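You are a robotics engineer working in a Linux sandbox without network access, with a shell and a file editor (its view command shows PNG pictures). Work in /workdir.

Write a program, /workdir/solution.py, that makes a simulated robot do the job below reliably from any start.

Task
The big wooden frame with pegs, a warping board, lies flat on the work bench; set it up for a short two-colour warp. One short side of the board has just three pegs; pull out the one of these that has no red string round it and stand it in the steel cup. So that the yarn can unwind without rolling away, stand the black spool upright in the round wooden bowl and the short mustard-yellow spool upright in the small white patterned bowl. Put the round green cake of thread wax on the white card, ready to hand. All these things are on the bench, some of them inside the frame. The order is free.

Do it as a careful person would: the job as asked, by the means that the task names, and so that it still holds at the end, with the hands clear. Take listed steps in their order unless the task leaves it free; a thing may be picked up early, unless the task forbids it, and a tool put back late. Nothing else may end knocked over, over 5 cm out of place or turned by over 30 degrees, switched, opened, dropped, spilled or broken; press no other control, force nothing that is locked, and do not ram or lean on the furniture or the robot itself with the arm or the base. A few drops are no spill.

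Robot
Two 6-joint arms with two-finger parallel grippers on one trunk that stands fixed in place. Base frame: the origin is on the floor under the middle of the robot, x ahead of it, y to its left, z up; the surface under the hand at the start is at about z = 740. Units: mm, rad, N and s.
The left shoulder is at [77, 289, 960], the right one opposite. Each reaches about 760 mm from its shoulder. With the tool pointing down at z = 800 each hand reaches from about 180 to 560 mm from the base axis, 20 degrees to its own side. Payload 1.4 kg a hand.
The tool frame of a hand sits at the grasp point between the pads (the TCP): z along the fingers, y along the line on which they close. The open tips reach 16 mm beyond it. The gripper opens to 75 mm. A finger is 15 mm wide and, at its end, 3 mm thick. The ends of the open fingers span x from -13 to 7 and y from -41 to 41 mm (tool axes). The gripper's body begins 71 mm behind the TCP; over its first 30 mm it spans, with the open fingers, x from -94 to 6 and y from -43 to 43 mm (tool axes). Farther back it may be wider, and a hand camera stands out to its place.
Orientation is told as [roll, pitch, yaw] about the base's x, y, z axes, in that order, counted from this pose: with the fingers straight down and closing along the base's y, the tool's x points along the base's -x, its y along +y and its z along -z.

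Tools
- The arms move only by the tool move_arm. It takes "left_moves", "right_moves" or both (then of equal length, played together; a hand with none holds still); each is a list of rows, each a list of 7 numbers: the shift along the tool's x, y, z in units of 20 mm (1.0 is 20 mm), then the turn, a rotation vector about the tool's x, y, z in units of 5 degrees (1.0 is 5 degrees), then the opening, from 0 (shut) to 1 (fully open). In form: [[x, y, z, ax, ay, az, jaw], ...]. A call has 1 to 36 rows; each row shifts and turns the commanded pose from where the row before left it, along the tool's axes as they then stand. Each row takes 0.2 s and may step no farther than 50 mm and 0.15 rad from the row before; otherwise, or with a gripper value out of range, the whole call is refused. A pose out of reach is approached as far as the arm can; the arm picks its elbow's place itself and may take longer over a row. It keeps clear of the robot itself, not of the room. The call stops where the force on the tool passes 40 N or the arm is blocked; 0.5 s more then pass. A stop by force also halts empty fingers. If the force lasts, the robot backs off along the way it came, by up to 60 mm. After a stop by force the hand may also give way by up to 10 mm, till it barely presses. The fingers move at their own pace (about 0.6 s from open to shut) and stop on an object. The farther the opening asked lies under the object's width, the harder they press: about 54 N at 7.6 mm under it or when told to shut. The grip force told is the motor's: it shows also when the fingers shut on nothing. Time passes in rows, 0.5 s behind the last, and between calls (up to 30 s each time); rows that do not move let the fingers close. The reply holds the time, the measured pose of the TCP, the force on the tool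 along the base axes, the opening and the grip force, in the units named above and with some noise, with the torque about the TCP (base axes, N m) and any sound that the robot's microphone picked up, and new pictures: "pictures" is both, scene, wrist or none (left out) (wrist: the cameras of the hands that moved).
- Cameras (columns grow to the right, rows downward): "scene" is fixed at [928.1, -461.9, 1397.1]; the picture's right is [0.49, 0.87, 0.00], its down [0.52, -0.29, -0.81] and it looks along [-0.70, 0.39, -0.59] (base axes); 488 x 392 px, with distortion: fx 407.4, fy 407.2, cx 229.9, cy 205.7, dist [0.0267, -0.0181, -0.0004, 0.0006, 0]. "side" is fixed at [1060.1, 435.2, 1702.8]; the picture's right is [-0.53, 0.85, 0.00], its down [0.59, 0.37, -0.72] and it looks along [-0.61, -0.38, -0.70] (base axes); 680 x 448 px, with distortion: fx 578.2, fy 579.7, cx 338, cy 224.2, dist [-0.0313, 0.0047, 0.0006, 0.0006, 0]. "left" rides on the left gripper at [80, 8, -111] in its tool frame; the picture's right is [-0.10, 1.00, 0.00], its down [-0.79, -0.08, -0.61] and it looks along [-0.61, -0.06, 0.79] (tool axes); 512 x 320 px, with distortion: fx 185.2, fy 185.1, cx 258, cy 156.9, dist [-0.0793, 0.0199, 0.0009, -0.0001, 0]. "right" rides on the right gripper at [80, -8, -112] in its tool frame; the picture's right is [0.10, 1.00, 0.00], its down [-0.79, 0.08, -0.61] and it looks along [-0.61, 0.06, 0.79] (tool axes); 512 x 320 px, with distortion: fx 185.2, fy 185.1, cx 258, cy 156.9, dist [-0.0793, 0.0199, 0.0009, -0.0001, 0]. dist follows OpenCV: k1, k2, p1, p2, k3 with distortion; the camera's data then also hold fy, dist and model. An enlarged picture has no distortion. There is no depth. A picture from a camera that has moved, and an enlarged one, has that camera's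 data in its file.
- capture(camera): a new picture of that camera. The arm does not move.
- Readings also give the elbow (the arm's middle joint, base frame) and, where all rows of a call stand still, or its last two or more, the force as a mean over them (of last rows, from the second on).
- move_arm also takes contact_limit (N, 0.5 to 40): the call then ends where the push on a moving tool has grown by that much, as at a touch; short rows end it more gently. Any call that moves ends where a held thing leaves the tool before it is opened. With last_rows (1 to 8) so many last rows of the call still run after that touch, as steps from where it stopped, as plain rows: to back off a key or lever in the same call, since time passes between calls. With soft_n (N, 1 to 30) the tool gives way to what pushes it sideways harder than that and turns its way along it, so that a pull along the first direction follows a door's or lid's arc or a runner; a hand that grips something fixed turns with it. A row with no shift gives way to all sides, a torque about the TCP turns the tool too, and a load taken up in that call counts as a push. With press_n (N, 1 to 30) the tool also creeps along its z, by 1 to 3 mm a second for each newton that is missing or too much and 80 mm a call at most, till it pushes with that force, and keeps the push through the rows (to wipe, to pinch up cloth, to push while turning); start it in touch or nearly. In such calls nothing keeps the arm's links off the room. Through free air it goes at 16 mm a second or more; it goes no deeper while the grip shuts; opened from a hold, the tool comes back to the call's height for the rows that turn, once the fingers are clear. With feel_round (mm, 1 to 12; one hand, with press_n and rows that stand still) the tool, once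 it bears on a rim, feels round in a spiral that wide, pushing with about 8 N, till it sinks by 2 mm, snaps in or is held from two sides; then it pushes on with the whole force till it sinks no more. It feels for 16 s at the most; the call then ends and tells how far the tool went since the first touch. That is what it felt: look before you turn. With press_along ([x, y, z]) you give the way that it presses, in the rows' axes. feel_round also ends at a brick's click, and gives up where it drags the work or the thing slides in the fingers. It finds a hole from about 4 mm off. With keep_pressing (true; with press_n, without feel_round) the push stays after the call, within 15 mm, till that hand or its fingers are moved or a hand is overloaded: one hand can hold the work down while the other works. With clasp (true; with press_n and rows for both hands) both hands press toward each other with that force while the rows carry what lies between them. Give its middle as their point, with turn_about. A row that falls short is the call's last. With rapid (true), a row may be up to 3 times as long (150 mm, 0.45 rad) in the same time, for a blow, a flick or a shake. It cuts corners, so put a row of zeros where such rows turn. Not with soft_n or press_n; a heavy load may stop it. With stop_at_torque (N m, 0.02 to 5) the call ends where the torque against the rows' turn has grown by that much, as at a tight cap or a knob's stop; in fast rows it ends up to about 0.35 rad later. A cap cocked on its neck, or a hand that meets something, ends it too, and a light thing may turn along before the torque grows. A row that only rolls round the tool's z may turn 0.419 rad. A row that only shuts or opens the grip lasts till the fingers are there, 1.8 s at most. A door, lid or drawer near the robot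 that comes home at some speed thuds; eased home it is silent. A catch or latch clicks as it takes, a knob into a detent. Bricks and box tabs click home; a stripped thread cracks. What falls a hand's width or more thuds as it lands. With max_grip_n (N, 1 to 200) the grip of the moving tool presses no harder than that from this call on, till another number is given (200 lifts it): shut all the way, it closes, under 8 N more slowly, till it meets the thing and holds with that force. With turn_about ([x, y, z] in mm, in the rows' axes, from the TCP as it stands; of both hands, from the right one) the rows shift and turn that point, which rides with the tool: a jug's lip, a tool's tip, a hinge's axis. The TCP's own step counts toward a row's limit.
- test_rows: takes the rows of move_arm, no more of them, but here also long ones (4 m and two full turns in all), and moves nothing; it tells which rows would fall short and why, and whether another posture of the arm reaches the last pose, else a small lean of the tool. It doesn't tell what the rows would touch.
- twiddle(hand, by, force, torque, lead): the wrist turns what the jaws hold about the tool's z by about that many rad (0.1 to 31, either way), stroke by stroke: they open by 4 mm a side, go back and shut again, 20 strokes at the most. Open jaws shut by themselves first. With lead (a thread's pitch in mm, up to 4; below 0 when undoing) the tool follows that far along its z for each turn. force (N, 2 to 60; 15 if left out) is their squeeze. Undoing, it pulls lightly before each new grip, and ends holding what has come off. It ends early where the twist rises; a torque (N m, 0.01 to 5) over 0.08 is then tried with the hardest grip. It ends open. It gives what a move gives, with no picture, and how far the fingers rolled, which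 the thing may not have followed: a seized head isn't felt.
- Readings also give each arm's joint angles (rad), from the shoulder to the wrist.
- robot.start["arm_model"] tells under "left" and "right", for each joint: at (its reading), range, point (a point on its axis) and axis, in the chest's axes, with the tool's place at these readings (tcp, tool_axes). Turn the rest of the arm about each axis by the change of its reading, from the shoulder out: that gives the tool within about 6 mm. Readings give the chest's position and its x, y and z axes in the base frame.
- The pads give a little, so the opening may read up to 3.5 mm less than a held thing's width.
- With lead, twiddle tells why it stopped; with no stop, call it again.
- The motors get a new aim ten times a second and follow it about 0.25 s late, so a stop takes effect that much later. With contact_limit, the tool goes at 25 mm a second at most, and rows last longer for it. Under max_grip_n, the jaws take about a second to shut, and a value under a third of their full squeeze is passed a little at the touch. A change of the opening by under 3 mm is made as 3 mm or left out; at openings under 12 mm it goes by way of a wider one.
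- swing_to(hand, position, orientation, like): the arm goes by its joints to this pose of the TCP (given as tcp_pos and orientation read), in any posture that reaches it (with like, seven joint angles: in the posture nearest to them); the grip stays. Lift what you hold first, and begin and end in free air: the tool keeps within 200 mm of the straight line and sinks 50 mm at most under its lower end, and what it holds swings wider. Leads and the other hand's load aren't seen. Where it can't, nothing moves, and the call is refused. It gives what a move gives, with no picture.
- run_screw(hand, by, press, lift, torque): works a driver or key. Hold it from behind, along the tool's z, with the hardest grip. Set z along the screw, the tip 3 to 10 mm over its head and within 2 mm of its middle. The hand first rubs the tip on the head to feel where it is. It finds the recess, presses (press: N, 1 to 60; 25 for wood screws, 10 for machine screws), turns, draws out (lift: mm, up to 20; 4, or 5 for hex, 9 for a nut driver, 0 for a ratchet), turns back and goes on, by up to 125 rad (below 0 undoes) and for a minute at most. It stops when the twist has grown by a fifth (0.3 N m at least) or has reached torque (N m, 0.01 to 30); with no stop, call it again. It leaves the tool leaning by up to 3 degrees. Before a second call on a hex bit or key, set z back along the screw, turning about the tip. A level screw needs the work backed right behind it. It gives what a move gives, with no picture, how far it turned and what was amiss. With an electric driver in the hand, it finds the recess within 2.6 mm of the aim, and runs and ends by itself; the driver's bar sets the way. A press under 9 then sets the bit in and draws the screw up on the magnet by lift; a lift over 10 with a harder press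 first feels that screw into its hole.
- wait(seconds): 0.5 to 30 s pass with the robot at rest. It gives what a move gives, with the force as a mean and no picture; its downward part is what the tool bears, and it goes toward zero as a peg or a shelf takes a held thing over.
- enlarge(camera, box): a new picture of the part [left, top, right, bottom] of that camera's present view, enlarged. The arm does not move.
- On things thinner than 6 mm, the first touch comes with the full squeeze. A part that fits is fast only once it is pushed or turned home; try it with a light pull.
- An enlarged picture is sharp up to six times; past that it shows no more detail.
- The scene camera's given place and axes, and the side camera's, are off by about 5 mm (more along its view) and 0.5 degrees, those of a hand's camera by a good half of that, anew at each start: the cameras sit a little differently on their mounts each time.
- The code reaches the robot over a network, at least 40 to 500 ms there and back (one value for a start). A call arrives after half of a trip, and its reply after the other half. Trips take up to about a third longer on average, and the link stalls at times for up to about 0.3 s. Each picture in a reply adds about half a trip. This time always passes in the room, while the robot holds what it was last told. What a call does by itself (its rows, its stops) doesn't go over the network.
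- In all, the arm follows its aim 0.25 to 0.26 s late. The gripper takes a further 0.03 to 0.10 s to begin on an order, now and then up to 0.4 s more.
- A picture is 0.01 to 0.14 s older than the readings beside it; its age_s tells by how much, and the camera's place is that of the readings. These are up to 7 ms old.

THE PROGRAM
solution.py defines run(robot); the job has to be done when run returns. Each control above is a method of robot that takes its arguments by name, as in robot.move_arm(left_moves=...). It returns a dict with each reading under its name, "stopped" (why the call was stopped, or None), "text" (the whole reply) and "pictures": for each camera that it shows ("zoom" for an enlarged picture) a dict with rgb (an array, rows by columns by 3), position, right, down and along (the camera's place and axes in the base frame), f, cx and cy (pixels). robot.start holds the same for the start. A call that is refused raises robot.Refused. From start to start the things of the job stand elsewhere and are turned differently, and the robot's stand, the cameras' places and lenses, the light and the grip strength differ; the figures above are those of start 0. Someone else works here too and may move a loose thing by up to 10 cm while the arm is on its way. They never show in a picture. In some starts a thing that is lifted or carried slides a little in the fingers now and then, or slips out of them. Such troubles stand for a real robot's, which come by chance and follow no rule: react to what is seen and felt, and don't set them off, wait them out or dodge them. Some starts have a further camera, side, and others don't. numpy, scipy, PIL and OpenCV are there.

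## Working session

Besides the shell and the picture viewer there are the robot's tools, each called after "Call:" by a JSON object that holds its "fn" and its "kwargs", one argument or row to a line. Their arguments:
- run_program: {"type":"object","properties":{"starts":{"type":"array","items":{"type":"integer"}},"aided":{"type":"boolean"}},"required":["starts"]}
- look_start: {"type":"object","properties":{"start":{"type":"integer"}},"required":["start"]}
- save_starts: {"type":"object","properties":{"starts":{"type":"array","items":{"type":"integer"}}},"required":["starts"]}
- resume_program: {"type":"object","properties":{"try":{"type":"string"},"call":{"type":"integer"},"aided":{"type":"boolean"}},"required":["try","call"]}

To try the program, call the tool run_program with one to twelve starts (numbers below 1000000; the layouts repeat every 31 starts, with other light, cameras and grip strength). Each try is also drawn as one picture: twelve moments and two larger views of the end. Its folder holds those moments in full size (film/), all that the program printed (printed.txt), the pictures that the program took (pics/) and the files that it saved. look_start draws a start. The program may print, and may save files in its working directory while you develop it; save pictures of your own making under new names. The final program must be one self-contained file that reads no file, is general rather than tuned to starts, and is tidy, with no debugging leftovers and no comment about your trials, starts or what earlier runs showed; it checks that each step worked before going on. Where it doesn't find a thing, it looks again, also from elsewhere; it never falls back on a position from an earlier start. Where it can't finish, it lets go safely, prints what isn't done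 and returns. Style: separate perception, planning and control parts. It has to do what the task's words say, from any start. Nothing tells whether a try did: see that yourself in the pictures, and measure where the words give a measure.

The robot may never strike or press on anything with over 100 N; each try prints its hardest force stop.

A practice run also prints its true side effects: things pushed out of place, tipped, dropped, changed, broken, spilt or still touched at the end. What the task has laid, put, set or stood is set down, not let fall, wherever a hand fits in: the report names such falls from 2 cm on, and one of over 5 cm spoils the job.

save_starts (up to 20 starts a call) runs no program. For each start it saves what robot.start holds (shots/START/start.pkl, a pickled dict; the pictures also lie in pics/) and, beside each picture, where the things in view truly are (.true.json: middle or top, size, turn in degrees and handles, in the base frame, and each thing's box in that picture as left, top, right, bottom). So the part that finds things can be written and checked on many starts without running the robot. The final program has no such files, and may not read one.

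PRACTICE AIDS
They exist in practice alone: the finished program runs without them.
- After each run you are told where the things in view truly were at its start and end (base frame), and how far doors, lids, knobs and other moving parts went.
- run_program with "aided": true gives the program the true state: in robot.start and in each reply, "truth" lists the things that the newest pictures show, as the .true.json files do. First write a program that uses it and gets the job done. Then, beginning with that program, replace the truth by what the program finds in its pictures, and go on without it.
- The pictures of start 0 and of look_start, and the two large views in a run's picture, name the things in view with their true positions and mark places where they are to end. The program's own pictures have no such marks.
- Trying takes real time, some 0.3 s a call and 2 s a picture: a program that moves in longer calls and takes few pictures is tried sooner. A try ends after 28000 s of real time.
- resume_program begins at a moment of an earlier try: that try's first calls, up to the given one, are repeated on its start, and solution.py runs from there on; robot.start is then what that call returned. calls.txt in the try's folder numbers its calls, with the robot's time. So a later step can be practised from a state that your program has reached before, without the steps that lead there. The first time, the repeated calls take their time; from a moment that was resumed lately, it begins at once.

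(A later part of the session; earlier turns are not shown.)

```bash
cd /workdir; cat parts/0_head.py parts/1_models.py parts/2_view.py
```

```text
"""Set up a warping board: idle peg into the cup, spools into their bowls, wax onto the card.

Perception fits shape models to the pictures; the wooden frame serves as the landmark that tells
where each camera, and so each hand, truly is.  Planning picks an arm, a grasp and a way that are
in reach and clear of everything known.  Control moves in short legs, looks after each one and
checks every step.  Units are mm, rad and N; poses are 4x4 matrices in the base frame.
"""
import contextlib
import itertools
from collections import namedtuple

import cv2
import numpy as np
from scipy.spatial import ConvexHull
from scipy.spatial.transform import Rotation

BENCH_Z = 740.0
UP = np.array([0.0, 0.0, 1.0])
FLAT = 1 - UP
SIDES = ("left", "right")
FULL_OPENING = 75.0


# ======================================================================================
# Geometry
# ======================================================================================

def length(v):
    return np.linalg.norm(v, axis=-1)


def unit(v):
    return v / np.maximum(length(v), 1e-9)[..., None]


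def dot(a, b):
    return np.sum(a * b, axis=-1)


def spin(vector):
    return Rotation.from_rotvec(vector).as_matrix()


def frame(rotation=np.eye(3), origin=(0, 0, 0)):
    pose = np.eye(4)
    pose[:3, :3], pose[:3, 3] = rotation, origin
    return pose


def inverse(pose):
    return frame(pose[:3, :3].T, -pose[:3, :3].T @ pose[:3, 3])


def to_world(pose, points):
    """Points given in the pose's axes, in the base frame; a stack of poses gives a stack of results."""
    origin = pose[:3, 3] if pose.ndim == 2 else pose[..., None, :3, 3]
    return np.asarray(points) @ np.swapaxes(pose[..., :3, :3], -1, -2) + origin


def to_local(pose, points):
    return (np.asarray(points) - pose[:3, 3]) @ pose[:3, :3]


def shifted(pose, shift):
    return frame(pose[:3, :3], pose[:3, 3] + shift)


def twisted(pose, twist, pivot=None):
    """The pose turned by twist[:3] about the pivot (its own origin by default), shifted by twist[3:].

    Stacks of poses or of twists give a stack.
    """
    pivot = pose[..., :3, 3] if pivot is None else pivot
    move = np.zeros(twist.shape[:-1] + (4, 4)) + np.eye(4)
    move[..., :3, :3] = spin(twist[..., :3].reshape(-1, 3)).reshape(twist.shape[:-1] + (3, 3))
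    move[..., :3, 3] = pivot - dot(move[..., :3, :3], pivot[..., None, :]) + twist[..., 3:]
    return move @ pose


def twist_between(start, end):
    turn = Rotation.from_matrix(end[:3, :3] @ start[:3, :3].T).as_rotvec()
    return np.concatenate([turn, end[:3, 3] - start[:3, 3]])


def between(start, end, shares):
    """The poses at these shares of the straight way from start to end."""
    return twisted(start, np.outer(shares, twist_between(start, end)))


def sampled(way, count):
    """That many poses on each leg of the way."""
    return np.vstack([between(a, b, np.linspace(0, 1, count)) for a, b in zip(way, way[1:])])


def tool_axes(roll, pitch, yaw):
    return Rotation.from_euler("xyz", [roll, pitch, yaw]).as_matrix() @ np.diag([-1.0, 1.0, -1.0])


def angle_from_up(direction):
    return np.arccos(np.clip(direction[2], -1, 1))


def grid(*axes):
    return np.stack(np.meshgrid(*axes, indexing="ij"), -1).reshape(-1, len(axes)).astype(float)


def ring(radius, height, count=24):
    angles = np.arange(count) * 2 * np.pi / count
    return np.column_stack([radius * np.cos(angles), radius * np.sin(angles), np.full(count, height)])


def slack(turn, shift, axes=np.eye(3)):
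    """Standard deviations of a pose about and along these axes, as the factor of a covariance."""
    return np.kron(np.eye(2), axes) * np.concatenate([np.broadcast_to(turn, 3), np.broadcast_to(shift, 3)])


def across(direction):
    """Two unit vectors square to the direction(s) and to each other."""
    first = unit(np.cross(direction, [0.31, 0.95, 0.04]))
    return first, np.cross(direction, first)


def box_distance(beyond):
    """Signed distance from a box, given how far the point lies beyond it along each axis."""
    return length(np.maximum(beyond, 0)) + np.minimum(beyond.max(-1), 0)


# ======================================================================================
# Models of the things and of the robot
# ======================================================================================

# Mean and spread of (log R/G, log B/G, log G), counted from the colour of the bench top.
COLOURS = {
    "beech": ((0.27, -0.25, -0.40), (0.07, 0.17, 0.50)),
    "hole": ((0.08, 0.10, -1.70), (0.25, 0.30, 0.50)),
    "mustard": ((0.11, -0.68, -0.75), (0.07, 0.18, 0.45)),
    "black": ((-0.15, 0.34, -2.10), (0.13, 0.15, 0.50)),
    "green": ((-0.43, -0.18, -0.25), (0.09, 0.13, 0.50)),
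    "white": ((-0.17, 0.30, 0.25), (0.06, 0.08, 0.45)),
    "paper": ((-0.19, 0.30, 0.40), (0.05, 0.06, 0.35)),
    "walnut": ((0.18, -0.05, -1.05), (0.07, 0.14, 0.25)),
    "steel": ((-0.04, -0.02, -0.65), (0.06, 0.09, 0.35)),
}

Outline = namedtuple("Outline", "colour points tangents outward")


def silhouette(colour, vertices, eye, count=64):
    """Evenly spaced points on the outline of a convex solid as it is seen from the eye."""
    middle = vertices.mean(0)
    sight = unit(middle - eye)
    rays = vertices - eye
    flat = rays @ np.column_stack(across(sight)) / np.maximum(rays @ sight, 5)[:, None]
    order = cv2.convexHull((1000 * flat).astype(np.float32), returnPoints=False).ravel()
    order = np.append(order, order[0])
    run = np.append(0, np.cumsum(length(np.diff(flat[order], axis=0))))
    at = (np.arange(count) + 0.5) * run[-1] / count
    piece = np.searchsorted(run, at) - 1
    start, end = vertices[order[piece]], vertices[order[piece + 1]]
    points = start + (end - start) * ((at - run[piece]) / np.diff(run)[piece])[:, None]
    return Outline(colour, points, unit(end - start), unit(points - middle))


class Shape:
    """A convex solid with its origin under its middle; a vessel also has a floor and a mouth."""

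    def __init__(self, colour, layers, floor=None, mouth_colour=None):
        self.colour, self.floor, self.mouth_colour = colour, floor, mouth_colour
        self.vertices = layers.reshape(-1, 3)
        self.height = self.vertices[:, 2].max()
        self.radius = length(self.vertices[:, :2]).max()
        self.mouth = layers[-1] * [0.945, 0.945, 1]
        self.pieces = [layers[:, ::3].reshape(-1, 3)] if len(layers) > 1 else []
        if floor:
            self.pieces = [np.roll(layers, -i, axis=1)[:, :4:3].reshape(-1, 3) for i in range(0, 36, 3)]


def turned(*profile):
    """The rings of a solid of revolution, from (radius, height) pairs."""
    return np.array([ring(radius, height, 36) for radius, height in profile])


SHAPES = {
    "peg": Shape("beech", turned((7.4, 0), (7.4, 174), (6.2, 176))),
    "cup": Shape("steel", turned((30, 0), (32.3, 5), (35, 115)), floor=4, mouth_colour="black"),
    "black spool": Shape("black", turned((15.5, 0), (20.3, 6), (22.2, 18), (22.2, 96), (20.4, 106), (13, 113))),
    "mustard spool": Shape("mustard", turned((18, 0), (22.8, 5), (24.4, 15), (23.3, 60), (21.6, 70), (11, 77))),
    "wooden bowl": Shape("walnut", turned((29, 0), (45.6, 16), (54.8, 36), (59.6, 59)), floor=7),
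    "white bowl": Shape("white", turned((24, 0), (37.5, 10), (45, 28), (50, 56)), floor=4),
    "wax": Shape("green", turned((16, 0), (18.6, 2), (18.5, 13), (14.5, 16))),
    "card": Shape("paper", grid([-38, 38], [-63.5, 63.5], [0.3])[None]),
}
SHAPES["fixed peg"] = SHAPES["peg"]

GOALS = {"wax": "card", "black spool": "wooden bowl", "mustard spool": "white bowl", "peg": "cup"}

STANDING = slack(0, [1, 1, 0])
LYING = slack([0, 0, 0.02], [1, 1, 0])
LEANING = slack([0.015, 0.015, 0], [1, 1, 0.5])
IN_HOLE = slack(0, [0, 0, 1])


class Body:
    """A thing of known shape at an estimated pose, with the ways in which its support lets it move."""

    def __init__(self, name, pose, freedom=STANDING):
        self.name, self.pose, self.freedom, self.shape = name, pose, freedom, SHAPES[name]

    @property
    def foot(self):
        return self.pose[:3, 3]

    @property
    def axis(self):
        return self.pose[:3, 2]

    @property
    def middle(self):
        return self.foot + self.axis * self.shape.height / 2

    pivot = middle

    @property
    def floor(self):
        """The middle of the face on which something stands that is put in or on the thing."""
        return self.foot + self.axis * (self.shape.floor or self.shape.height)

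    def pieces(self):
        return [to_world(self.pose, piece) for piece in self.shape.pieces]

    def outlines(self, eye):
        found = [silhouette(self.shape.colour, to_world(self.pose, self.shape.vertices), eye)]
        mouth = to_world(self.pose, self.shape.mouth)
        if self.shape.mouth_colour and unit(eye - mouth[0]) @ self.axis > 0.15:
            found.append(silhouette(self.shape.mouth_colour, mouth, eye))
        return found

    def spheres(self):
        """Spheres (x, y, z, radius) in the thing's own axes that fill it."""
        height, radius = self.shape.height, self.shape.radius
        if height < 2 * radius:
            return np.column_stack([ring(radius - height / 2, height / 2, 6), np.full(6, height / 2)])
        return grid([0], [0], np.linspace(radius, height - radius, int(height / radius / 1.5) + 1), [radius])

    def distance(self, points):
        """Signed distance of the points from the thing, taken as a cylinder or, if a vessel, as a tube."""
        local = to_local(self.pose, points)
        half = self.shape.height / 2
        outside = length(local[..., :2]) - self.shape.radius
        if self.shape.floor:
            outside = np.maximum(outside, -4 - outside)
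        return box_distance(np.stack([outside, np.abs(local[..., 2] - half) - half], -1))


# The frame, in its own axes: the origin is the first hole on top of the three-peg side, x runs
# along that side and y toward the other short side.  A rail is given by two opposite corners.
RAILS = np.array([
    [[-86, -20.2, -40], [494, 21, 0]],
    [[-86, 860, -40], [494, 901.5, 0]],
    [[-53.4, -42, -39.7], [-13.2, 923, 2]],
    [[430.6, -42, -38.7], [470.8, 923, 2]],
])
PEG_HOLES = grid(69.0 * np.arange(7), [0.4], [0])
OTHER_HOLES = grid([-33.3], 56.4 + 173.6 * np.arange(3), [2])
HOLE_RADIUS, HOLE_DEPTH = 7.3, 31.5
FRAME_AT_REST = frame(spin([-0.0240, -0.0107, 0]), [0, 0, BENCH_Z + 65.3])


class Board:
    """The wooden frame: four rails with holes."""

    name = "frame"

    def __init__(self, pose):
        self.pose = pose

    @property
    def pivot(self):
        return self.pose[:3, 3]

    def pieces(self):
        for low, high in RAILS:
            step = np.where(high - low > 100, (high - low) / 16, 0)
            for i in range(16):
                yield to_world(self.pose, grid(*zip(low + i * step, high - (15 - i) * step)))

    def outlines(self, eye):
        eye, axes = to_local(self.pose, eye), np.eye(3)
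        parts = {"beech": [], "hole": []}
        for low, high in RAILS:
            along = int(np.argmax(high - low))
            sideways, middle, half = axes[1 - along], (low + high) / 2, (high - low) / 2
            for out, up in itertools.product((sideways, -sideways), (UP, -UP)):
                corner = middle + (out + up) * (half - 0.4)
                if ((eye - corner) @ out > 0) != ((eye - corner) @ up > 0):
                    points = corner + np.outer(np.arange(80 - half[along], half[along] - 80, 9), axes[along])
                    parts["beech"].append(np.broadcast_arrays(points, axes[along], out + up))
        spokes = ring(1, 0, 10)
        for hole in np.vstack([PEG_HOLES, OTHER_HOLES]):
            if unit(eye - hole)[2] > 0.3:
                parts["hole"].append((hole + HOLE_RADIUS * spokes - 0.5 * UP, np.cross(UP, spokes), spokes))
        merged = {colour: np.concatenate(found, axis=1) @ self.pose[:3, :3].T
                  for colour, found in parts.items() if found}
        return [Outline(colour, points + self.pivot, *rest) for colour, (points, *rest) in merged.items()]

    def probes(self, eye):
        """Points that should look like the rails (weight 1) and points just beside them (weight -1)."""
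        points = []
        for low, high in RAILS:
            along = np.eye(3)[np.argmax(high - low)]
            middles = (low + high) / 2 + np.outer(np.linspace(-0.38, 0.38, 24), along * (high - low))
            beside = unit(np.cross(along, middles - to_local(self.pose, eye)))
            half_width = 20 * np.abs(beside).sum(axis=1, keepdims=True)
            points.append(np.stack([middles + k * half_width * beside for k in (-1.5, -0.6, 0.6, 1.5)], 1))
        points = np.vstack(points).reshape(-1, 3)
        return to_world(self.pose, points), np.tile([-1, 1, 1, -1], len(points) // 4)

    def peg_pose(self, hole):
        return self.pose @ frame(origin=PEG_HOLES[hole] - HOLE_DEPTH * UP)

    def distance(self, points):
        local = to_local(self.pose, points)[..., None, :]
        return box_distance(np.maximum(RAILS[:, 0] - local, local - RAILS[:, 1])).min(-1)


def finger_vertices(opening, sign):
    """Corners of one wedge-shaped finger in the tool's axes."""
    tip = grid([-13, 7], sign * (opening / 2 + np.array([0, 3.5])), [16])
    root = grid([-94, 7], sign * (opening / 2 + np.array([0, 27])), [-71])
    return np.vstack([tip, root])


def finger_spheres(opening):
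    """Spheres (x, y, z, radius) in the tool's axes that fill the fingers."""
    wedge = [(14, (-10, 4), 2), (2, (-14, 3), 3.5), (-14, (-24, -10, 2), 5.5),
             (-40, (-48, -24, -2), 9), (-66, (-84, -58, -32, -6), 13.5)]
    return np.array([(x, sign * (opening / 2 + radius), z, radius)
                     for z, xs, radius in wedge for x in xs for sign in (-1, 1)])


PALM_BOX = grid([-94, 6], [-64, 64], [-68, -135])
HAND_SPHERES = np.vstack([
    grid([-80, -44, -8], [-32, 0, 32], [-87], [16]),
    grid([-44], [0], [-115, -150, -190], [32]), [(-100, 0, -166, 42), (-44, 0, -240, 48)],
    grid([0, 20, 40, 60], [0], [-122], [10]), [(86, 0, -119, 24)],
])
TRUNK = np.array([[-200, -430, 0], [120, 430, 950]])

Posture = namedtuple("Posture", "angles points twists")


class Linkage:
    """An arm's kinematics: a turning base, three parallel joints and a wrist with two joints."""

    ELBOW_RANGE = (0.55, 2.72)
    SOFTNESS = np.array([1, 1, 1, 2, 8, 8])

    def __init__(self, start, side):
        model = start["arm_model"][side]
        chest = frame(np.transpose(start["chest axes"]), start["chest position"])
        moving = np.diff(model["range"])[:, 0] > 0
        points = to_world(chest, np.array(model["point"])[moving])
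        axes = unit(np.array(model["axis"])[moving] @ chest[:3, :3].T)
        tool = chest @ frame(Rotation.from_matrix(np.transpose(model["tool_axes"])).as_matrix(), model["tcp"])
        wrist = points[5] + axes[5] * ((points[4] - points[5]) @ axes[5])
        self.wrist = to_local(tool, wrist)
        self.base = points[0] * FLAT + points[1] * UP
        self.links = length(np.diff([self.base, *points[1:4], wrist], axis=0))
< truncated lines 369-406 >
...s out of reach."""
        angles = self.posture(poses).angles
        return np.minimum(angles - self.limits[:, 0], self.limits[:, 1] - angles).min(-1)

    def spheres(self, pose):
        """Spheres that fill the upper arm and the forearm."""
        joints = self.posture(pose).points
        points = np.vstack([np.linspace(joints[1], joints[2], 7), np.linspace(joints[2], joints[3], 7)])
        return np.column_stack([points, np.full(len(points), 48.0)])


def placed(poses, spheres):
    """Spheres that are given in the axes of the pose (or of each of a stack), in the base frame."""
    centres = to_world(poses, spheres[:, :3])
    return np.concatenate([centres, np.broadcast_to(spheres[:, 3:], centres.shape[:-1] + (1,))], -1)


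# ======================================================================================
# Perception: single pictures
# ======================================================================================

Edges = namedtuple("Edges", "points offsets quality gradients")
USUAL_BENCH_TINT = np.array([0.27, -0.42, 4.7])


def camera_pose(picture):
    axes = np.column_stack([picture["right"], picture["down"], picture["along"]])
    return frame(Rotation.from_matrix(axes).as_matrix(), picture["position"])


class View:
    """A picture with its lens, the camera's estimated pose and a map of what hides what."""

    def __init__(self, picture, pose, bench_tint):
        self.pose, self.bench_tint = pose, bench_tint
        self.pivot = self.eye
        self.focal = np.array([picture["f"], picture.get("fy", picture["f"])])
        self.centre = np.array([picture["cx"], picture["cy"]]) - 0.5
        self.distortion = np.array(picture.get("dist", np.zeros(5)))
        self.rgb = cv2.GaussianBlur(np.asarray(picture["rgb"], np.float32), (0, 0), 0.7)
        self.size = np.array(self.rgb.shape[1::-1])
        red, green, blue = np.moveaxis(np.log(self.rgb + 6), -1, 0)
        self.tint = np.dstack([red - green, blue - green, green])
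        self._likeness = {}
        self.map_solids([], [])

    @property
    def eye(self):
        return self.pose[:3, 3]

    def project(self, points):
        """Pixels of the points, and whether they lie in the picture."""
        local = to_local(self.pose, points)
        flat = local[..., :2] / np.maximum(local[..., 2:], 1e-3)
        x, y = flat[..., 0], flat[..., 1]
        k1, k2, p1, p2 = self.distortion[:4]
        r2 = np.minimum(x * x + y * y, 4)
        skew = np.stack([2 * p1 * x * y + p2 * (r2 + 2 * x * x), p1 * (r2 + 2 * y * y) + 2 * p2 * x * y], -1)
        pixels = flat * (1 + r2 * (k1 + k2 * r2))[..., None] + skew * (r2 < 4)[..., None]
        pixels = pixels * self.focal + self.centre
        inside = (local[..., 2] > 15) & (r2 < 3.5) & ((pixels > 2) & (pixels < self.size - 3)).all(-1)
        return pixels, inside

    def scale(self, point):
        """Pixels per mm at the point."""
        return self.focal[0] / length(point - self.eye)

    @staticmethod
    def sample(image, pixels, method=cv2.INTER_LINEAR):
        count, width = pixels.size // 2, 1024
        places = np.zeros((count // width + 1, width, 2), np.float32)
        places.reshape(-1, 2)[:count] = np.clip(pixels.reshape(-1, 2), -9, 9999)
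        values = cv2.remap(image, places, None, method, borderMode=cv2.BORDER_REPLICATE)
        return values.reshape((-1,) + image.shape[2:])[:count].reshape(pixels.shape[:-1] + image.shape[2:])

    def rays(self, pixels):
        lens = np.diag([*self.focal, 1]) + np.outer([*self.centre, 0], UP)
        flat = cv2.undistortPoints(pixels[:, None].astype(np.float32), lens, self.distortion)[:, 0]
        return unit(np.column_stack([flat, np.ones(len(flat))])) @ self.pose[:3, :3].T

    def _covered(self, corners):
        """The pixels, as (column, row), in and just around the convex hull of the corners."""
        hull = cv2.convexHull(np.round(np.clip(corners, -3000, 3000)).astype(np.int32))
        mask = cv2.polylines(np.zeros(self.rgb.shape[:2], np.uint8), [hull], True, 1, 4)
        pixels = cv2.findNonZero(cv2.fillConvexPoly(mask, hull, 1))
        return np.zeros((0, 2), int) if pixels is None else pixels.reshape(-1, 2)

    def _draw(self, name, pixels, depths):
        """Each pixel keeps the nearest depth, whose it is, and the nearest depth of any other solid."""
        label = self.labels.setdefault(name, len(self.labels) + 1)
        near, owner, other = self.depths[pixels[:, 1], pixels[:, 0]].T
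        self.depths[pixels[:, 1], pixels[:, 0]] = np.column_stack([
            np.minimum(near, depths), np.where(depths < near, label, owner),
            np.where(owner == label, other, np.minimum(other, np.maximum(near, depths)))])

    def map_solids(self, pieces, spheres):
        """Draws convex pieces, given as (name, hull), and the arms' spheres into a map of depths."""
        self.labels, self.depths = {}, np.full(self.rgb.shape, 1e5, np.float32)
        for name, hull in pieces:
            ahead = hull.points[to_local(self.pose, hull.points)[:, 2] > 15]
            pixels = self._covered(self.project(ahead)[0]) if len(ahead) > 2 else ()
            heights = hull.equations @ np.append(self.eye, 1)
            if len(pixels) and heights.max() > 0:
                slopes = np.maximum(-self.rays(pixels) @ hull.equations[heights > 0, :3].T, 1e-3)
                depths = (heights[heights > 0] / slopes).max(1)
                self._draw(name, pixels, np.minimum(depths, length(ahead - self.eye).max()))
        for *centre, radius in spheres:
            depth = to_local(self.pose, centre)[2]
            if depth > 1.5 * radius:
                disc = self.project(centre)[0] + ring(self.focal[0] * radius / depth, 0, 12)[:, :2]
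                self._draw("arms", self._covered(disc), length(centre - self.eye) - radius)

    def visible(self, points, name=None):
        """Pixels of the points, and whether they are in sight; the named solid does not hide them."""
        pixels, inside = self.project(points)
        near, owner, other = np.moveaxis(self.sample(self.depths, pixels, cv2.INTER_NEAREST), -1, 0)
        front = np.where(owner == self.labels.get(name, 0), other, near)
        return pixels, inside & (front > length(points - self.eye) - 3)

    def balance(self):
        """Takes the bench's colour in this picture as the reference for all other colours."""
        pixels, seen = self.visible(grid(np.arange(230, 700, 6), np.arange(-520, 520, 6), [BENCH_Z]))
        tints, expected = self.sample(self.tint, pixels[seen]), self.bench_tint
        for width in (0.08, 0.06, 0.05, 0.04, 0.04):
            weights = np.exp(-0.5 * (((tints - self.bench_tint) / [width, 1.5 * width, 0.45]) ** 2).sum(1))
            self.bench_tint = (weights @ tints + 20 * expected) / (weights.sum() + 20)
        self._likeness = {}

    def likeness(self, colour):
        """For each pixel, from 0 to 1, how well it matches the named colour."""
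        if colour not in self._likeness:
            mean, spread = COLOURS[colour]
            off = (self.tint - np.float32(self.bench_tint + mean)) / np.float32(spread)
            self._likeness[colour] = 1 / (1 + (dot(off, off) / 6) ** 2)
        return self._likeness[colour]

    def edges(self, outline, name, reach):
        """Looks across the outline, up to reach pixels, for the border of the outline's colour."""
        pixels, seen = self.visible(outline.points, name)
        points, pixels = outline.points[seen], pixels[seen]
        if not len(points):
            return Edges(points, np.zeros(0), np.zeros(0), points)
        slopes = (self.project(points[:, None] + 0.1 * np.eye(3))[0] - pixels[:, None]) / 0.1
        along = unit(np.einsum("ni,nij->nj", outline.tangents[seen], slopes))
        normals = along[:, ::-1] * [1, -1]
        normals *= np.sign(np.einsum("ni,nij,nj->n", outline.outward[seen], slopes, normals))[:, None]

        steps = np.arange(-np.ceil(reach) - 3, np.ceil(reach) + 3.1, 0.5)
        strips = (pixels[:, None, None] + steps[:, None, None] * normals[:, None, None]
                  + np.array([-1, 0, 1])[:, None] * along[:, None, None])
        rgb = self.sample(self.rgb, strips).mean(2)
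        like = self.sample(self.likeness(outline.colour), strips).mean(2)
        change = (rgb[:, 5:-3] - rgb[:, 3:-5]) / ((rgb[:, 8:] + rgb[:, :-8]) / 2 + 10)
        red, green, blue = np.moveaxis(change, -1, 0)
        strength = np.sqrt(9 * (red - green) ** 2 + 4 * (blue - green) ** 2 + green ** 2)
        fitting = np.clip(like[:, :-8] - like[:, 8:], 0, 1) + 0.15 * like[:, :-8] + 0.05
        steps = steps[5:-5]
        before, peak, after = strength[:, :-2], strength[:, 1:-1], strength[:, 2:]
        quality = ((peak >= before) & (peak > after)) * np.minimum(peak / 0.15, 1) * fitting[:, 1:-1]
        best = np.arange(len(points)), np.argmax(quality * np.exp(-0.85 * (steps / reach) ** 2), 1)
        bend = np.minimum(before[best] - 2 * peak[best] + after[best], -1e-9)
        offsets = steps[best[1]] + np.clip(0.25 * (before[best] - after[best]) / bend, -0.5, 0.5)
        return Edges(points, offsets, np.minimum(quality[best], 1), np.einsum("nij,nj->ni", slopes, normals))


def refine(views, bodies, free, reaches):
    """Moves the free cameras and bodies till the bodies' outlines lie on the edges in the pictures.

    free maps a view or a body to the factor of its pose's prior covariance; the edges are sought
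    within each of the reaches in turn.  Returns the covariance that is left for each free pose.
    """
    first = {item: (item.pose, item.pivot.copy()) for item in free}
    slots = {item: slice(6 * i, 6 * i + 6) for i, item in enumerate(free)}
    state, information = np.zeros(6 * len(free)), np.eye(6 * len(free))
    for reach in reaches:
        rows, offsets, quality, noise = [], [], [], []
        for view, body in itertools.product(views, bodies):
            for outline in body.outlines(view.eye) if view in free or body in free else ():
                edges = view.edges(outline, body.name, reach)
                row = np.zeros((len(edges.offsets), len(state)))
                for item, sign in ((body, 1), (view, -1)):
                    if item in free:
                        lever = np.cross(edges.points - first[item][1], edges.gradients)
                        row[:, slots[item]] = sign * np.hstack([lever, edges.gradients]) @ free[item]
                rows.append(row)
                offsets.append(edges.offsets)
                quality.append(edges.quality)
                noise.append(np.hypot(max(0.5, reach / 3), 0.5 * length(edges.gradients)))
        rows, offsets, quality, noise = map(np.concatenate, (rows, offsets, quality, noise))
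        step = np.zeros(len(state))
        for _ in range(4):
            weights = 0.3 * quality / (noise ** 2 + (offsets - rows @ step) ** 2)
            information = rows.T @ (rows * weights[:, None]) + np.eye(len(state))
            step = np.linalg.solve(information, rows.T @ (weights * offsets) - state)
        state += step
        for item, (pose, pivot) in first.items():
            item.pose = twisted(pose, free[item] @ state[slots[item]], pivot)
    left = np.linalg.inv(information)
    return {item: free[item] @ left[slot, slot] @ free[item].T for item, slot in slots.items()}


def edge_support(view, body):
    """The share of the body's outline that is in sight, and how well the picture bears that part out."""
    outlines = body.outlines(view.eye)
    _, offsets, quality, gradients = map(np.concatenate, zip(*(view.edges(o, body.name, 3) for o in outlines)))
    close = np.abs(offsets) < np.hypot(1.2, 1.2 * length(gradients))
    share = len(quality) / sum(len(outline.points) for outline in outlines)
    return share, float(np.sum(np.minimum(2.5 * quality, 1) * close) / max(len(quality), 1))


def colour_support(view, body, shifts):
    """For the body moved by each of the shifts: the share in sight, and how much its colour stands out."""
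    shape = body.shape
    vertices = to_world(body.pose, shape.mouth if shape.mouth_colour else shape.vertices)
    middles = vertices.mean(0) + shifts
    vertices = (vertices - vertices.mean(0))[::3 if len(vertices) > 12 else 1]
    first, second = across(unit(middles - view.eye))
    spokes = ring(1, 0, 12)
    outward = spokes[:, :1] * first[:, None] + spokes[:, 1:2] * second[:, None]
    rim = vertices[np.argmax(outward.astype(np.float32) @ vertices.T.astype(np.float32), -1)]
    between_corners = (rim + np.roll(rim, 1, axis=1)) / 2
    within = np.hstack([0.75 * rim[:, ::2], 0.75 * between_corners[:, 1::2], 0.35 * rim[:, ::2]])
    around = np.hstack([rim + 9 * outward, between_corners + 9 * unit(outward + np.roll(outward, 1, axis=1))])
    means, shares = [], []
    for offsets in (within, around):
        pixels, seen = view.visible(middles[:, None] + offsets, body.name)
        like = view.sample(view.likeness(shape.mouth_colour or shape.colour), pixels)
        means.append(((like * seen).sum(1) + 0.3) / (seen.sum(1) + 1))
        shares.append(seen.mean(1))
    return np.minimum(*shares), means[0] - means[1]


def weight_of(view, point):
    """Pictures count the less the coarser they show the point."""
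    return np.minimum(1.0, view.scale(point) / 0.45) ** 2


def evidence(views, body):
    """How many full sights of the body the pictures give, and how well they bear it out, from 0 to 1."""
    sights = support = 0.0
    for view in views:
        share, edges = edge_support(view, body)
        colour = colour_support(view, body, np.zeros((1, 3)))[1][0]
        weight = weight_of(view, body.middle) * share ** 2
        sights += weight
        support += weight * (edges + np.clip(colour / 0.6, 0, 1)) / 2
    return sights, support / max(sights, 1e-6)


def string_redness(view, peg):
    """How much redder than its bare wood the reddest band round the peg's lower part is; None if hidden."""
    facing = unit(np.cross(np.cross(peg.axis, view.eye - peg.middle), peg.axis))
    spokes = spin(np.outer(np.linspace(-0.8, 0.8, 9), peg.axis)) @ facing
    heights = np.arange(HOLE_DEPTH + 4, HOLE_DEPTH + 60, 0.3)
    pixels, seen = view.visible(peg.foot + heights[:, None, None] * peg.axis + 8 * spokes, peg.name)
    if seen.mean() < 0.9:
        return None
    redness = view.sample(view.tint, pixels)[..., :2].sum(-1)
    return np.median(redness.max(0) - np.median(redness, axis=0))


def frame_contrast(view, board, moves):
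    """How well the rails stand out in the picture if the frame is moved in each of these ways."""
    points, weights = board.probes(view.eye)
    like = cv2.GaussianBlur(view.likeness("beech"), (0, 0), 1.5) - 0.4
    scores = []
    for chunk in np.array_split(moves, len(moves) // 1000 + 1):
        pixels, seen = view.visible(to_world(chunk, points), board.name)
        scores.append((view.sample(like, pixels) * seen) @ weights / len(weights))
    return np.concatenate(scores)
```

```bash
cd /workdir; sed -n 232,294p parts/1_models.py
```

```text
        model = start["arm_model"][side]
        chest = frame(np.transpose(start["chest axes"]), start["chest position"])
        moving = np.diff(model["range"])[:, 0] > 0
        points = to_world(chest, np.array(model["point"])[moving])
        axes = unit(np.array(model["axis"])[moving] @ chest[:3, :3].T)
        tool = chest @ frame(Rotation.from_matrix(np.transpose(model["tool_axes"])).as_matrix(), model["tcp"])
        wrist = points[5] + axes[5] * ((points[4] - points[5]) @ axes[5])
        self.wrist = to_local(tool, wrist)
        self.base = points[0] * FLAT + points[1] * UP
        self.links = length(np.diff([self.base, *points[1:4], wrist], axis=0))
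        own = self.posture(tool)
        signs = np.sign(dot(own.twists[:, :3], axes))
        travel = np.array(model["range"])[moving]
        travel[2] = self.ELBOW_RANGE
        travel -= np.array(model["at"])[moving, None]
        self.limits = np.sort(own.angles[:, None] + signs[:, None] * travel, axis=1)

    def posture(self, poses):
        """The joints' angles and places, and the twist that each gives the tool, at a pose or a stack of them."""
        offset, upper, fore, last = self.links
        pointing, wrist = poses[..., :3, 2], poses[..., :3, :3] @ self.wrist + poses[..., :3, 3]
        radial = unit((wrist - self.base) * FLAT)
        normal = np.cross(UP, radial)
        link = unit(pointing - normal * dot(pointing, normal)[..., None])
        swivel = np.cross(link, normal)
        shoulder, knuckle = self.base + offset * radial, wrist - last * link
        span = knuckle - shoulder
        bend = np.arccos(np.clip((dot(span, span) - upper ** 2 - fore ** 2) / (2 * upper * fore), -1, 1))
        lean = (np.arctan2(dot(span, radial), span[..., 2])
                - np.arctan2(fore * np.sin(bend), upper + fore * np.cos(bend)))
        elbow = shoulder + upper * (np.sin(lean)[..., None] * radial + np.cos(lean)[..., None] * UP)
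        angles = [np.arctan2(radial[..., 1], radial[..., 0]), lean, bend,
                  np.arctan2(dot(link, radial), link[..., 2]) % (2 * np.pi) - lean - bend,
                  np.arcsin(np.clip(dot(np.cross(link, pointing), swivel), -1, 1)),
                  np.arctan2(dot(swivel, poses[..., :3, 1]), -dot(swivel, poses[..., :3, 0]))]
        points = np.stack(np.broadcast_arrays(self.base, shoulder, elbow, knuckle, wrist, wrist), -2)
        axes = np.stack(np.broadcast_arrays(UP, normal, normal, normal, swivel, pointing), -2)
        twists = np.concatenate([axes, np.cross(axes, poses[..., None, :3, 3] - points)], -1)
        return Posture(np.stack(angles, -1), points, twists)

    def stray(self, pose, direction):
        """The twist off its line that the soft arm makes for each mm that a force bends it in this direction."""
        twists = self.posture(pose).twists
        bend = (self.SOFTNESS * (twists[:, 3:] @ direction)) @ twists
        return bend / (bend[3:] @ direction) - np.append(np.zeros(3), direction)

    def margin(self, poses):
        """How far the most strained joint is from its limit; below 0 the pose is out of reach."""
        angles = self.posture(poses).angles
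        return np.minimum(angles - self.limits[:, 0], self.limits[:, 1] - angles).min(-1)

    def spheres(self, pose):
        """Spheres that fill the upper arm and the forearm."""
        joints = self.posture(pose).points
        points = np.vstack([np.linspace(joints[1], joints[2], 7), np.linspace(joints[2], joints[3], 7)])
        return np.column_stack([points, np.full(len(points), 48.0)])


def placed(poses, spheres):
    """Spheres that are given in the axes of the pose (or of each of a stack), in the base frame."""
    centres = to_world(poses, spheres[:, :3])
    return np.concatenate([centres, np.broadcast_to(spheres[:, 3:], centres.shape[:-1] + (1,))], -1)
```

```bash
cd /workdir; cat parts/3_world.py
```

```text
# ======================================================================================
# Perception: where the hands and the things truly are
# ======================================================================================

class PoseError:
    """A Kalman filter that learns how a hand's true pose differs from its reading.

    Its state holds the joints' offsets, their sag, a fixed twist at the tool, another at the
    arm's base, and a remainder that fades as the arm moves on.
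    """

    SPREAD = np.repeat([0.04, 0.008, 0.01, 3, 0.01, 14, 0.006, 1.5], [6, 3, 3, 3, 3, 3, 3, 3])
    FADING = np.repeat([0, 1 / 1.5], [21, 6])
    NOISE = slack(0.002, 0.5) ** 2

    def __init__(self, linkage):
        self.linkage = linkage
        self.state, self.covariance = np.zeros(len(self.SPREAD)), np.diag(self.SPREAD ** 2)
        self.angles = np.zeros(6)

    def _effects(self, readings):
        """For each entry of the state: the twist that it gives the tool, and the share of it that has not faded."""
        angles, points, joints = self.linkage.posture(readings)
        sag = joints[..., 1:4, :] * length((points[..., 4:5, :] - points[..., 1:4, :]) * FLAT)[..., None] / 300
        tool, base, remainder = np.zeros((3,) + joints.shape) + np.eye(6)
        tool[..., :3, :3] = tool[..., 3:, 3:] = np.swapaxes(readings[..., :3, :3], -1, -2)
        base[..., :3, 3:] = np.cross(np.eye(3), readings[..., None, :3, 3] - self.linkage.base)
        kept = np.exp(-length(angles - self.angles)[..., None] * self.FADING)
        return np.swapaxes(np.concatenate([joints, sag, tool, base, remainder], -2), -1, -2), kept

    def _predict(self, reading):
        effects, kept = self._effects(reading)
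        covariance = self.covariance * np.outer(kept, kept) + np.diag((1 - kept ** 2) * self.SPREAD ** 2)
        return effects, kept * self.state, covariance

    def twist(self, readings):
        effects, kept = self._effects(readings)
        return dot(effects, (kept * self.state)[..., None, :])

    def doubt(self, reading):
        """The covariance of the twist."""
        effects, _, covariance = self._predict(reading)
        return effects @ covariance @ effects.T + self.NOISE

    def true_pose(self, reading):
        return twisted(reading, self.twist(reading))

    def reading_for(self, pose):
        reading = pose
        for _ in range(3):
            reading = twisted(pose, -self.twist(reading))
        return reading

    def learn(self, reading, pose, doubt_left):
        """Takes in the true pose as fitted to a picture, with doubt() as that fit's prior."""
        effects, state, covariance = self._predict(reading)
        doubt = self.doubt(reading)
        gain = covariance @ effects.T @ np.linalg.inv(doubt)
        self.state = state + gain @ (twist_between(reading, pose) - effects @ state)
        self.covariance = covariance - gain @ (doubt - doubt_left) @ gain.T
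        self.angles = self.linkage.posture(reading).angles


class Hand:
    """What is known of a hand: its readings, its true pose and what it holds."""

    name = "arms"

    def __init__(self, start, side):
        self.side = side
        self.linkage = Linkage(start, side)
        self.error = PoseError(self.linkage)
        self.load = self.hold = None
        self.read(start)
        self.mount = inverse(self.reading) @ camera_pose(start["pictures"][side])

    def read(self, reply):
        self.reading = frame(tool_axes(*reply[self.side + "_orientation"]), reply[self.side + "_tcp_pos"])
        self.opening = reply[self.side + "_width"]
        self.place()

    def place(self, pose=None):
        """Sets the true pose of the hand and of its load; by default it is worked out from the reading."""
        self.pose = self.error.true_pose(self.reading) if pose is None else pose
        if self.load:
            self.load.pose = self.pose @ self.hold

    def grips(self, thing):
        """Whether the shut fingers stand as far apart as the thing is wide."""
        return abs(self.opening - 2 * thing.shape.radius) < 6

    def take(self, thing):
        """Makes the thing the hand's load; the fingers have centred it between them."""
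        hold = inverse(self.pose) @ thing.pose
        at_pads = to_world(hold, -hold[:3, 2] @ hold[:3, 3] * UP)
        self.load, self.hold = thing, shifted(hold, [0, -at_pads[1], 0])

    def pieces(self):
        fingers = [finger_vertices(self.opening, sign) for sign in (-1, 1)]
        return [to_world(self.pose, piece) for piece in fingers + [PALM_BOX]]

    def spheres(self):
        return np.vstack([placed(self.pose, HAND_SPHERES), self.linkage.spheres(self.reading)])


LOOSE_THINGS = ("white bowl", "cup", "black spool", "mustard spool", "wax", "wooden bowl", "card")
BENCH_PLACES = grid(np.arange(170, 740, 8), np.arange(-560, 620, 8), [BENCH_Z])
FARTHEST_SHIFT = 140
STRING_REDNESS = 0.5
SURE_SUPPORT, DOUBTFUL_SUPPORT, FAIR_SIGHT = 0.55, 0.4, 0.3
CARD_SUPPORT = 0.82  # Many light patches look a little like a card.


def peaks(scores, places, apart, count):
    """Indices of the best scores whose places lie that far apart."""
    scores, found = scores.copy(), []
    for _ in range(count):
        found.append(np.argmax(scores))
        scores[length(places - places[found[-1]]) < apart] = -np.inf
    return found


def fixed_camera_slack(view):
    return slack(0.007, [4, 4, 12], view.pose[:3, :3])


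class World:
    """The frame, the things and the hands, kept up to date from pictures."""

    def __init__(self, start):
        self.hands = {side: Hand(start, side) for side in SIDES}
        self.cameras = {name: camera_pose(picture) for name, picture in start["pictures"].items()
                        if name not in SIDES}
        self.tints, self.first_views = {}, []
        self.board = None
        self.pegs, self.doubtful_pegs = [], []
        self.things = {}
        self.sought = list(LOOSE_THINGS)
        self.handled = set()
        self.in_sight = set()

    def landmarks(self):
        return [self.board] + self.pegs if self.board else []

    def solids(self):
        return self.landmarks() + list(self.things.values())

    def resting(self):
        """The things that no hand holds."""
        return [thing for thing in self.things.values() if all(thing is not h.load for h in self.hands.values())]

    def at_goal(self, name):
        """Whether the thing stands in or on its goal, as far as is known."""
        thing, goal = self.things.get(name), self.things.get(GOALS[name])
        if not goal or thing not in self.resting():
            return False
        lean, aside = (0.55, 30) if name == "peg" else (0.15, 20)
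        return angle_from_up(thing.axis) < lean and length(thing.foot - goal.floor) < aside

    def view(self, camera, picture, enlarged=False):
        hand = self.hands.get(camera)
        view = View(picture, hand.pose @ hand.mount if hand else self.cameras[camera],
                    self.tints.get(camera, USUAL_BENCH_TINT))
        view.camera, view.hand = camera, hand
        self.map_solids([view])
        if not enlarged:
            view.balance()
            self.tints.setdefault(camera, view.bench_tint)
        return view

    def map_solids(self, views):
        pieces = [(solid.name, ConvexHull(piece)) for solid in [*self.solids(), *self.hands.values()]
                  for piece in solid.pieces()]
        for view in views:
            view.map_solids(pieces, np.vstack([h.spheres() for h in self.hands.values() if h is not view.hand]))

    def survey(self, views):
        """Builds the world from a view of every camera; tells whether the frame was found."""
        fixed = [view for view in views if not view.hand]
        self.board = self._find_frame(fixed)
        if not self.board:
            return False
        self.update(fixed)
        self.find_pegs(self.update(views))
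        free = {thing: 4 * thing.freedom for thing in self.things.values()}
        free.update({view: fixed_camera_slack(view) for view in fixed})
        refine(fixed, self.solids(), free, (6, 5, 4, 3, 2))
        self.cameras, self.first_views = {view.camera: view.pose for view in fixed}, fixed
        self.things = {}
        self.update(views)
        return True

    def find_pegs(self, views):
        """Takes the three holes that look most like having a peg; if in doubt, the others may have one too."""
        pegs = [Body("fixed peg", self.board.peg_pose(hole)) for hole in range(len(PEG_HOLES))]
        supports = np.array([evidence(views, peg)[1] for peg in pegs])
        order = np.argsort(-supports)
        self.pegs = [pegs[hole] for hole in sorted(order[:3])]
        self.doubtful_pegs = [pegs[hole] for hole in order[3:] if supports[order[2]] < supports[order[3]] + 0.15]
        self.map_solids(views)

    def single_out_idle_peg(self, close_ups):
        """Given close-ups of each peg: if just two of them show a string, makes the third a loose thing."""
        bare = [peg for peg, views in zip(self.pegs, close_ups)
                if all((string_redness(view, peg) or 0) < STRING_REDNESS for view in views)]
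        if len(bare) == 1:
            self.pegs.remove(bare[0])
            self.things["peg"] = Body("peg", bare[0].pose, IN_HOLE)
            self.sought.append("peg")
        return len(bare) == 1

    def lose_load(self, hand):
        del self.things[hand.load.name]
        hand.load = None

    def _find_frame(self, views):
        """Fits the frame, and the cameras to it, from each of the places where its colour stands out most."""
        board = Board(shifted(FRAME_AT_REST, [360, -150, 0]))
        twists = grid([0], [0], np.arange(-0.28, 0.29, 0.035), np.arange(-156, 157, 12), np.arange(-204, 205, 12), [0])
        moves = twisted(np.eye(4), twists, board.pivot)
        scores = sum(frame_contrast(view, board, moves) for view in views)
        fits = []
        for pose in moves[peaks(scores, twists * [0, 0, 400, 1, 1, 0], 20, 24)] @ board.pose:
            board.pose = pose
            for view in views:
                view.pose = self.cameras[view.camera]
            free = {view: fixed_camera_slack(view) for view in views}
            refine(views, [board], {board: slack([0, 0, 0.03], [12, 12, 0]), **free}, (8, 7, 6, 5, 4, 3, 2))
            support = np.mean([edge_support(view, board)[1] for view in views])
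            fits.append((support, [item.pose for item in (board, *views)]))
        support, poses = max(fits, key=lambda fit: fit[0])
        for item, pose in zip((board, *views), poses):
            item.pose = pose
        return board if support > DOUBTFUL_SUPPORT else None

    def follow_frame(self, views):
        """Fits the frame anew to pictures of the fixed cameras, in case it has shifted."""
        before = self.board.pose
        refine(views, [self.board], {self.board: slack([0.001, 0.001, 0.01], [5, 5, 1])}, (6, 4, 3, 2))
        for peg in self.pegs:
            peg.pose = self.board.pose @ inverse(before) @ peg.pose

    def update(self, views):
        """Takes in pictures of one moment: places the hands, then follows or finds the things.

        Returns the views whose cameras could be placed.
        """
        views = [view for view in views if not view.hand or self._register(view)]
        self.in_sight = set()
        self.map_solids(views)
        if views:
            for name in self.sought:
                self._follow(name, views)
            self._fit_together(views)
        return views

    def fit_load(self, hand, views):
        """Finds how the load lies in the fingers now, where it may have slid or swung."""
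        load, (_, closing, _, pads) = hand.load, hand.pose[:3].T
        about_pads = slack([0.01, 0.045, 0.01], [3, 1, 3], hand.pose[:3, :3])
        about_pads[3:] += np.cross(about_pads[:3].T, load.pivot - pads).T
        fits = []
        for swing, slide in grid([0, -0.13, 0.13], [0, 10]):
            trial = Body(load.name, twisted(load.pose, np.append(swing * closing, -slide * UP), pads))
            refine(views, [trial], {trial: about_pads}, (8, 5, 3, 2))
            fits.append((evidence(views, trial)[1] - 0.5 * abs(swing) - 0.005 * slide, trial.pose))
        support, pose = max(fits, key=lambda fit: fit[0])
        if support > DOUBTFUL_SUPPORT:
            load.pose, hand.hold = pose, inverse(hand.pose) @ pose
        return support

    def _register(self, view):
        """Fits a hand camera's pose to the frame and the things; tells whether they bear it out."""
        hand, marks = view.hand, self.landmarks() + self.resting()
        doubt = hand.error.doubt(hand.reading)
        view.pivot = hand.pose[:3, 3]

        def fit(pose, prior, reaches):
            view.pose = pose
            refine([view], marks, {view: prior}, reaches)
            shares, supports = np.array([edge_support(view, mark) for mark in marks]).T
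            shares[0] *= 8
            return shares @ supports / (shares.sum() + 0.3), view.pose

        first = view.pose
        support, pose = fit(first, np.linalg.cholesky(doubt), (7, 5, 3))
        if support < SURE_SUPPORT or np.trace(doubt[:3, :3]) > 0.04 ** 2:
            turns = np.radians(grid(*[np.arange(-9, 9.1, 1.5)] * 3))
            moves = twisted(np.eye(4), np.hstack([turns, 0 * turns]), view.pivot)
            view.pose = first
            scores = frame_contrast(view, self.board, moves) - dot(turns, turns)
            fits = [fit(inverse(moves[i]) @ first, slack(0.03, 6), (8, 6, 4, 3)) for i in peaks(scores, turns, 0.06, 6)]
            support, pose = max(fits + [(support, pose)], key=lambda result: result[0])
        if support < DOUBTFUL_SUPPORT:
            view.pose = first
            return False
        view.pose = pose
        hand.place(pose @ inverse(hand.mount))
        view.pivot = hand.pose[:3, 3]
        return True

    def _follow(self, name, views):
        """Keeps a thing where it was unless the pictures speak against that; with a fixed camera, searches for it."""
        known = self.things.get(name)
        if known:
            if known not in self.resting():
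                return
            settled = Body(name, known.pose)
            refine(views, [settled], {settled: 5 * known.freedom}, (6, 4))
            sights, support = evidence(views, settled)
            if support > SURE_SUPPORT and sights > FAIR_SIGHT:
                known.pose = settled.pose
                self.in_sight.add(name)
            if support > SURE_SUPPORT or sights < FAIR_SIGHT:
                return
        if all(view.hand for view in views):
            return
        found, best = self._search(name, views)
        if found and (not known or best > support + 0.15):
            self.things[name] = found
            self.in_sight.add(name)
        elif known and support < DOUBTFUL_SUPPORT / 2 and sights > 2 * FAIR_SIGHT:
            del self.things[name]
        else:
            return
        self.map_solids(views)

    def _ways_to_rest(self, name):
        """Yields models of the thing at the origin, each with the places where it may rest like that."""
        shape, known, goal = SHAPES[name], self.things.get(name), self.things.get(GOALS.get(name))
        places = BENCH_PLACES[self.board.distance(BENCH_PLACES + 40 * UP) > 0.5 * shape.radius]
        if known:
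            places = places[length((places - known.middle) * FLAT) < FARTHEST_SHIFT]
        sparse = places[(places[:, :2] % 16 < 8).all(1)]
        headings = spin(np.outer(np.arange(12) * np.pi / 6, UP))
        if name == "card":
            yield from ((Body(name, frame(turn), LYING), sparse) for turn in headings[:6])
        elif name != "peg":
            yield Body(name, np.eye(4)), places
        else:
            feet = [self.board.peg_pose(hole)[:3, 3] + rise * UP for hole in range(7) for rise in (0, 10, 20)]
            free = [foot for foot in feet if min(length((foot - peg.foot) * FLAT) for peg in self.pegs) > 20]
            yield Body(name, frame(self.board.pose[:3, :3]), IN_HOLE), np.array(free)
        if name not in self.handled:
            return
        if shape.height > 2 * shape.radius:
            lying = frame(spin([0, np.pi / 2, 0]), [-shape.height / 2, 0, shape.radius])
            yield from ((Body(name, frame(turn) @ lying, LYING), places) for turn in headings)
        if goal:
            floor = goal.floor + grid(*[np.arange(-24, 25, 8)] * 2, [0])
            for lean, turns in ((0, headings[:1]), (0.2, headings), (0.4, headings)):
                yield from ((Body(name, frame(turn @ spin([lean, 0, 0])), LEANING), floor) for turn in turns)

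    def _search(self, name, views):
        """The resting pose that the pictures bear out best, and how well they do."""
        trials = []
        for model, places in self._ways_to_rest(name):
            shares, contrasts = np.array([colour_support(view, model, places) for view in views]).swapaxes(0, 1)
            weights = shares ** 2 * [weight_of(view, places) for view in views]
            scores = dot(weights.T, contrasts.T) / (weights.sum(0) + FAIR_SIGHT)
            trials += [(scores[i], Body(name, shifted(model.pose, places[i]), model.freedom))
                       for i in peaks(scores, places, 40, 3)]
        found, best, tried = None, CARD_SUPPORT if name == "card" else SURE_SUPPORT, np.zeros((0, 3))
        for _, body in sorted(trials, key=lambda trial: -trial[0]):
            if len(tried) == 12 or np.sum(length(tried - body.middle) < 40) >= 4:
                continue
            tried = np.vstack([tried, body.middle])
            for reaches in ((8, 6, 4), (4, 3)):
                refine(views, [body], {body: 8 * body.freedom}, reaches)
            sights, support = evidence(views, body)
            if sights > FAIR_SIGHT and support > best and not self._explained_otherwise(views, body, support):
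                found, best = body, support
        return found, best

    def _explained_otherwise(self, views, body, support):
        """Whether what looks like the body is another thing, or a look-alike that lay there from the start."""
        for other in self.resting():
            names = {body.name, other.name}
            if len(names) == 2 and "card" not in names and names not in map(set, GOALS.items()):
                if length((body.middle - other.middle) * FLAT) < 0.7 * (body.shape.radius + other.shape.radius):
                    if evidence(views, other)[1] > support:
                        return True
        return body.axis[2] < 0.5 and evidence(self.first_views, body)[1] > support - 0.15

    def _fit_together(self, views):
        """Fits the hand cameras and the things jointly, and learns the hands' errors from that."""
        things = [thing for thing in self.resting() if evidence(views, thing)[1] > DOUBTFUL_SUPPORT]
        free = {thing: 1.5 * thing.freedom for thing in things}
        free.update({view: np.linalg.cholesky(view.hand.error.doubt(view.hand.reading))
                     for view in views if view.hand})
        left = refine(views, self.landmarks() + things, free, (4, 3, 2)) if free else {}
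        for view in views:
            if view.hand:
                view.hand.error.learn(view.hand.reading, view.pose @ inverse(view.hand.mount), left[view])
                view.hand.place()
```

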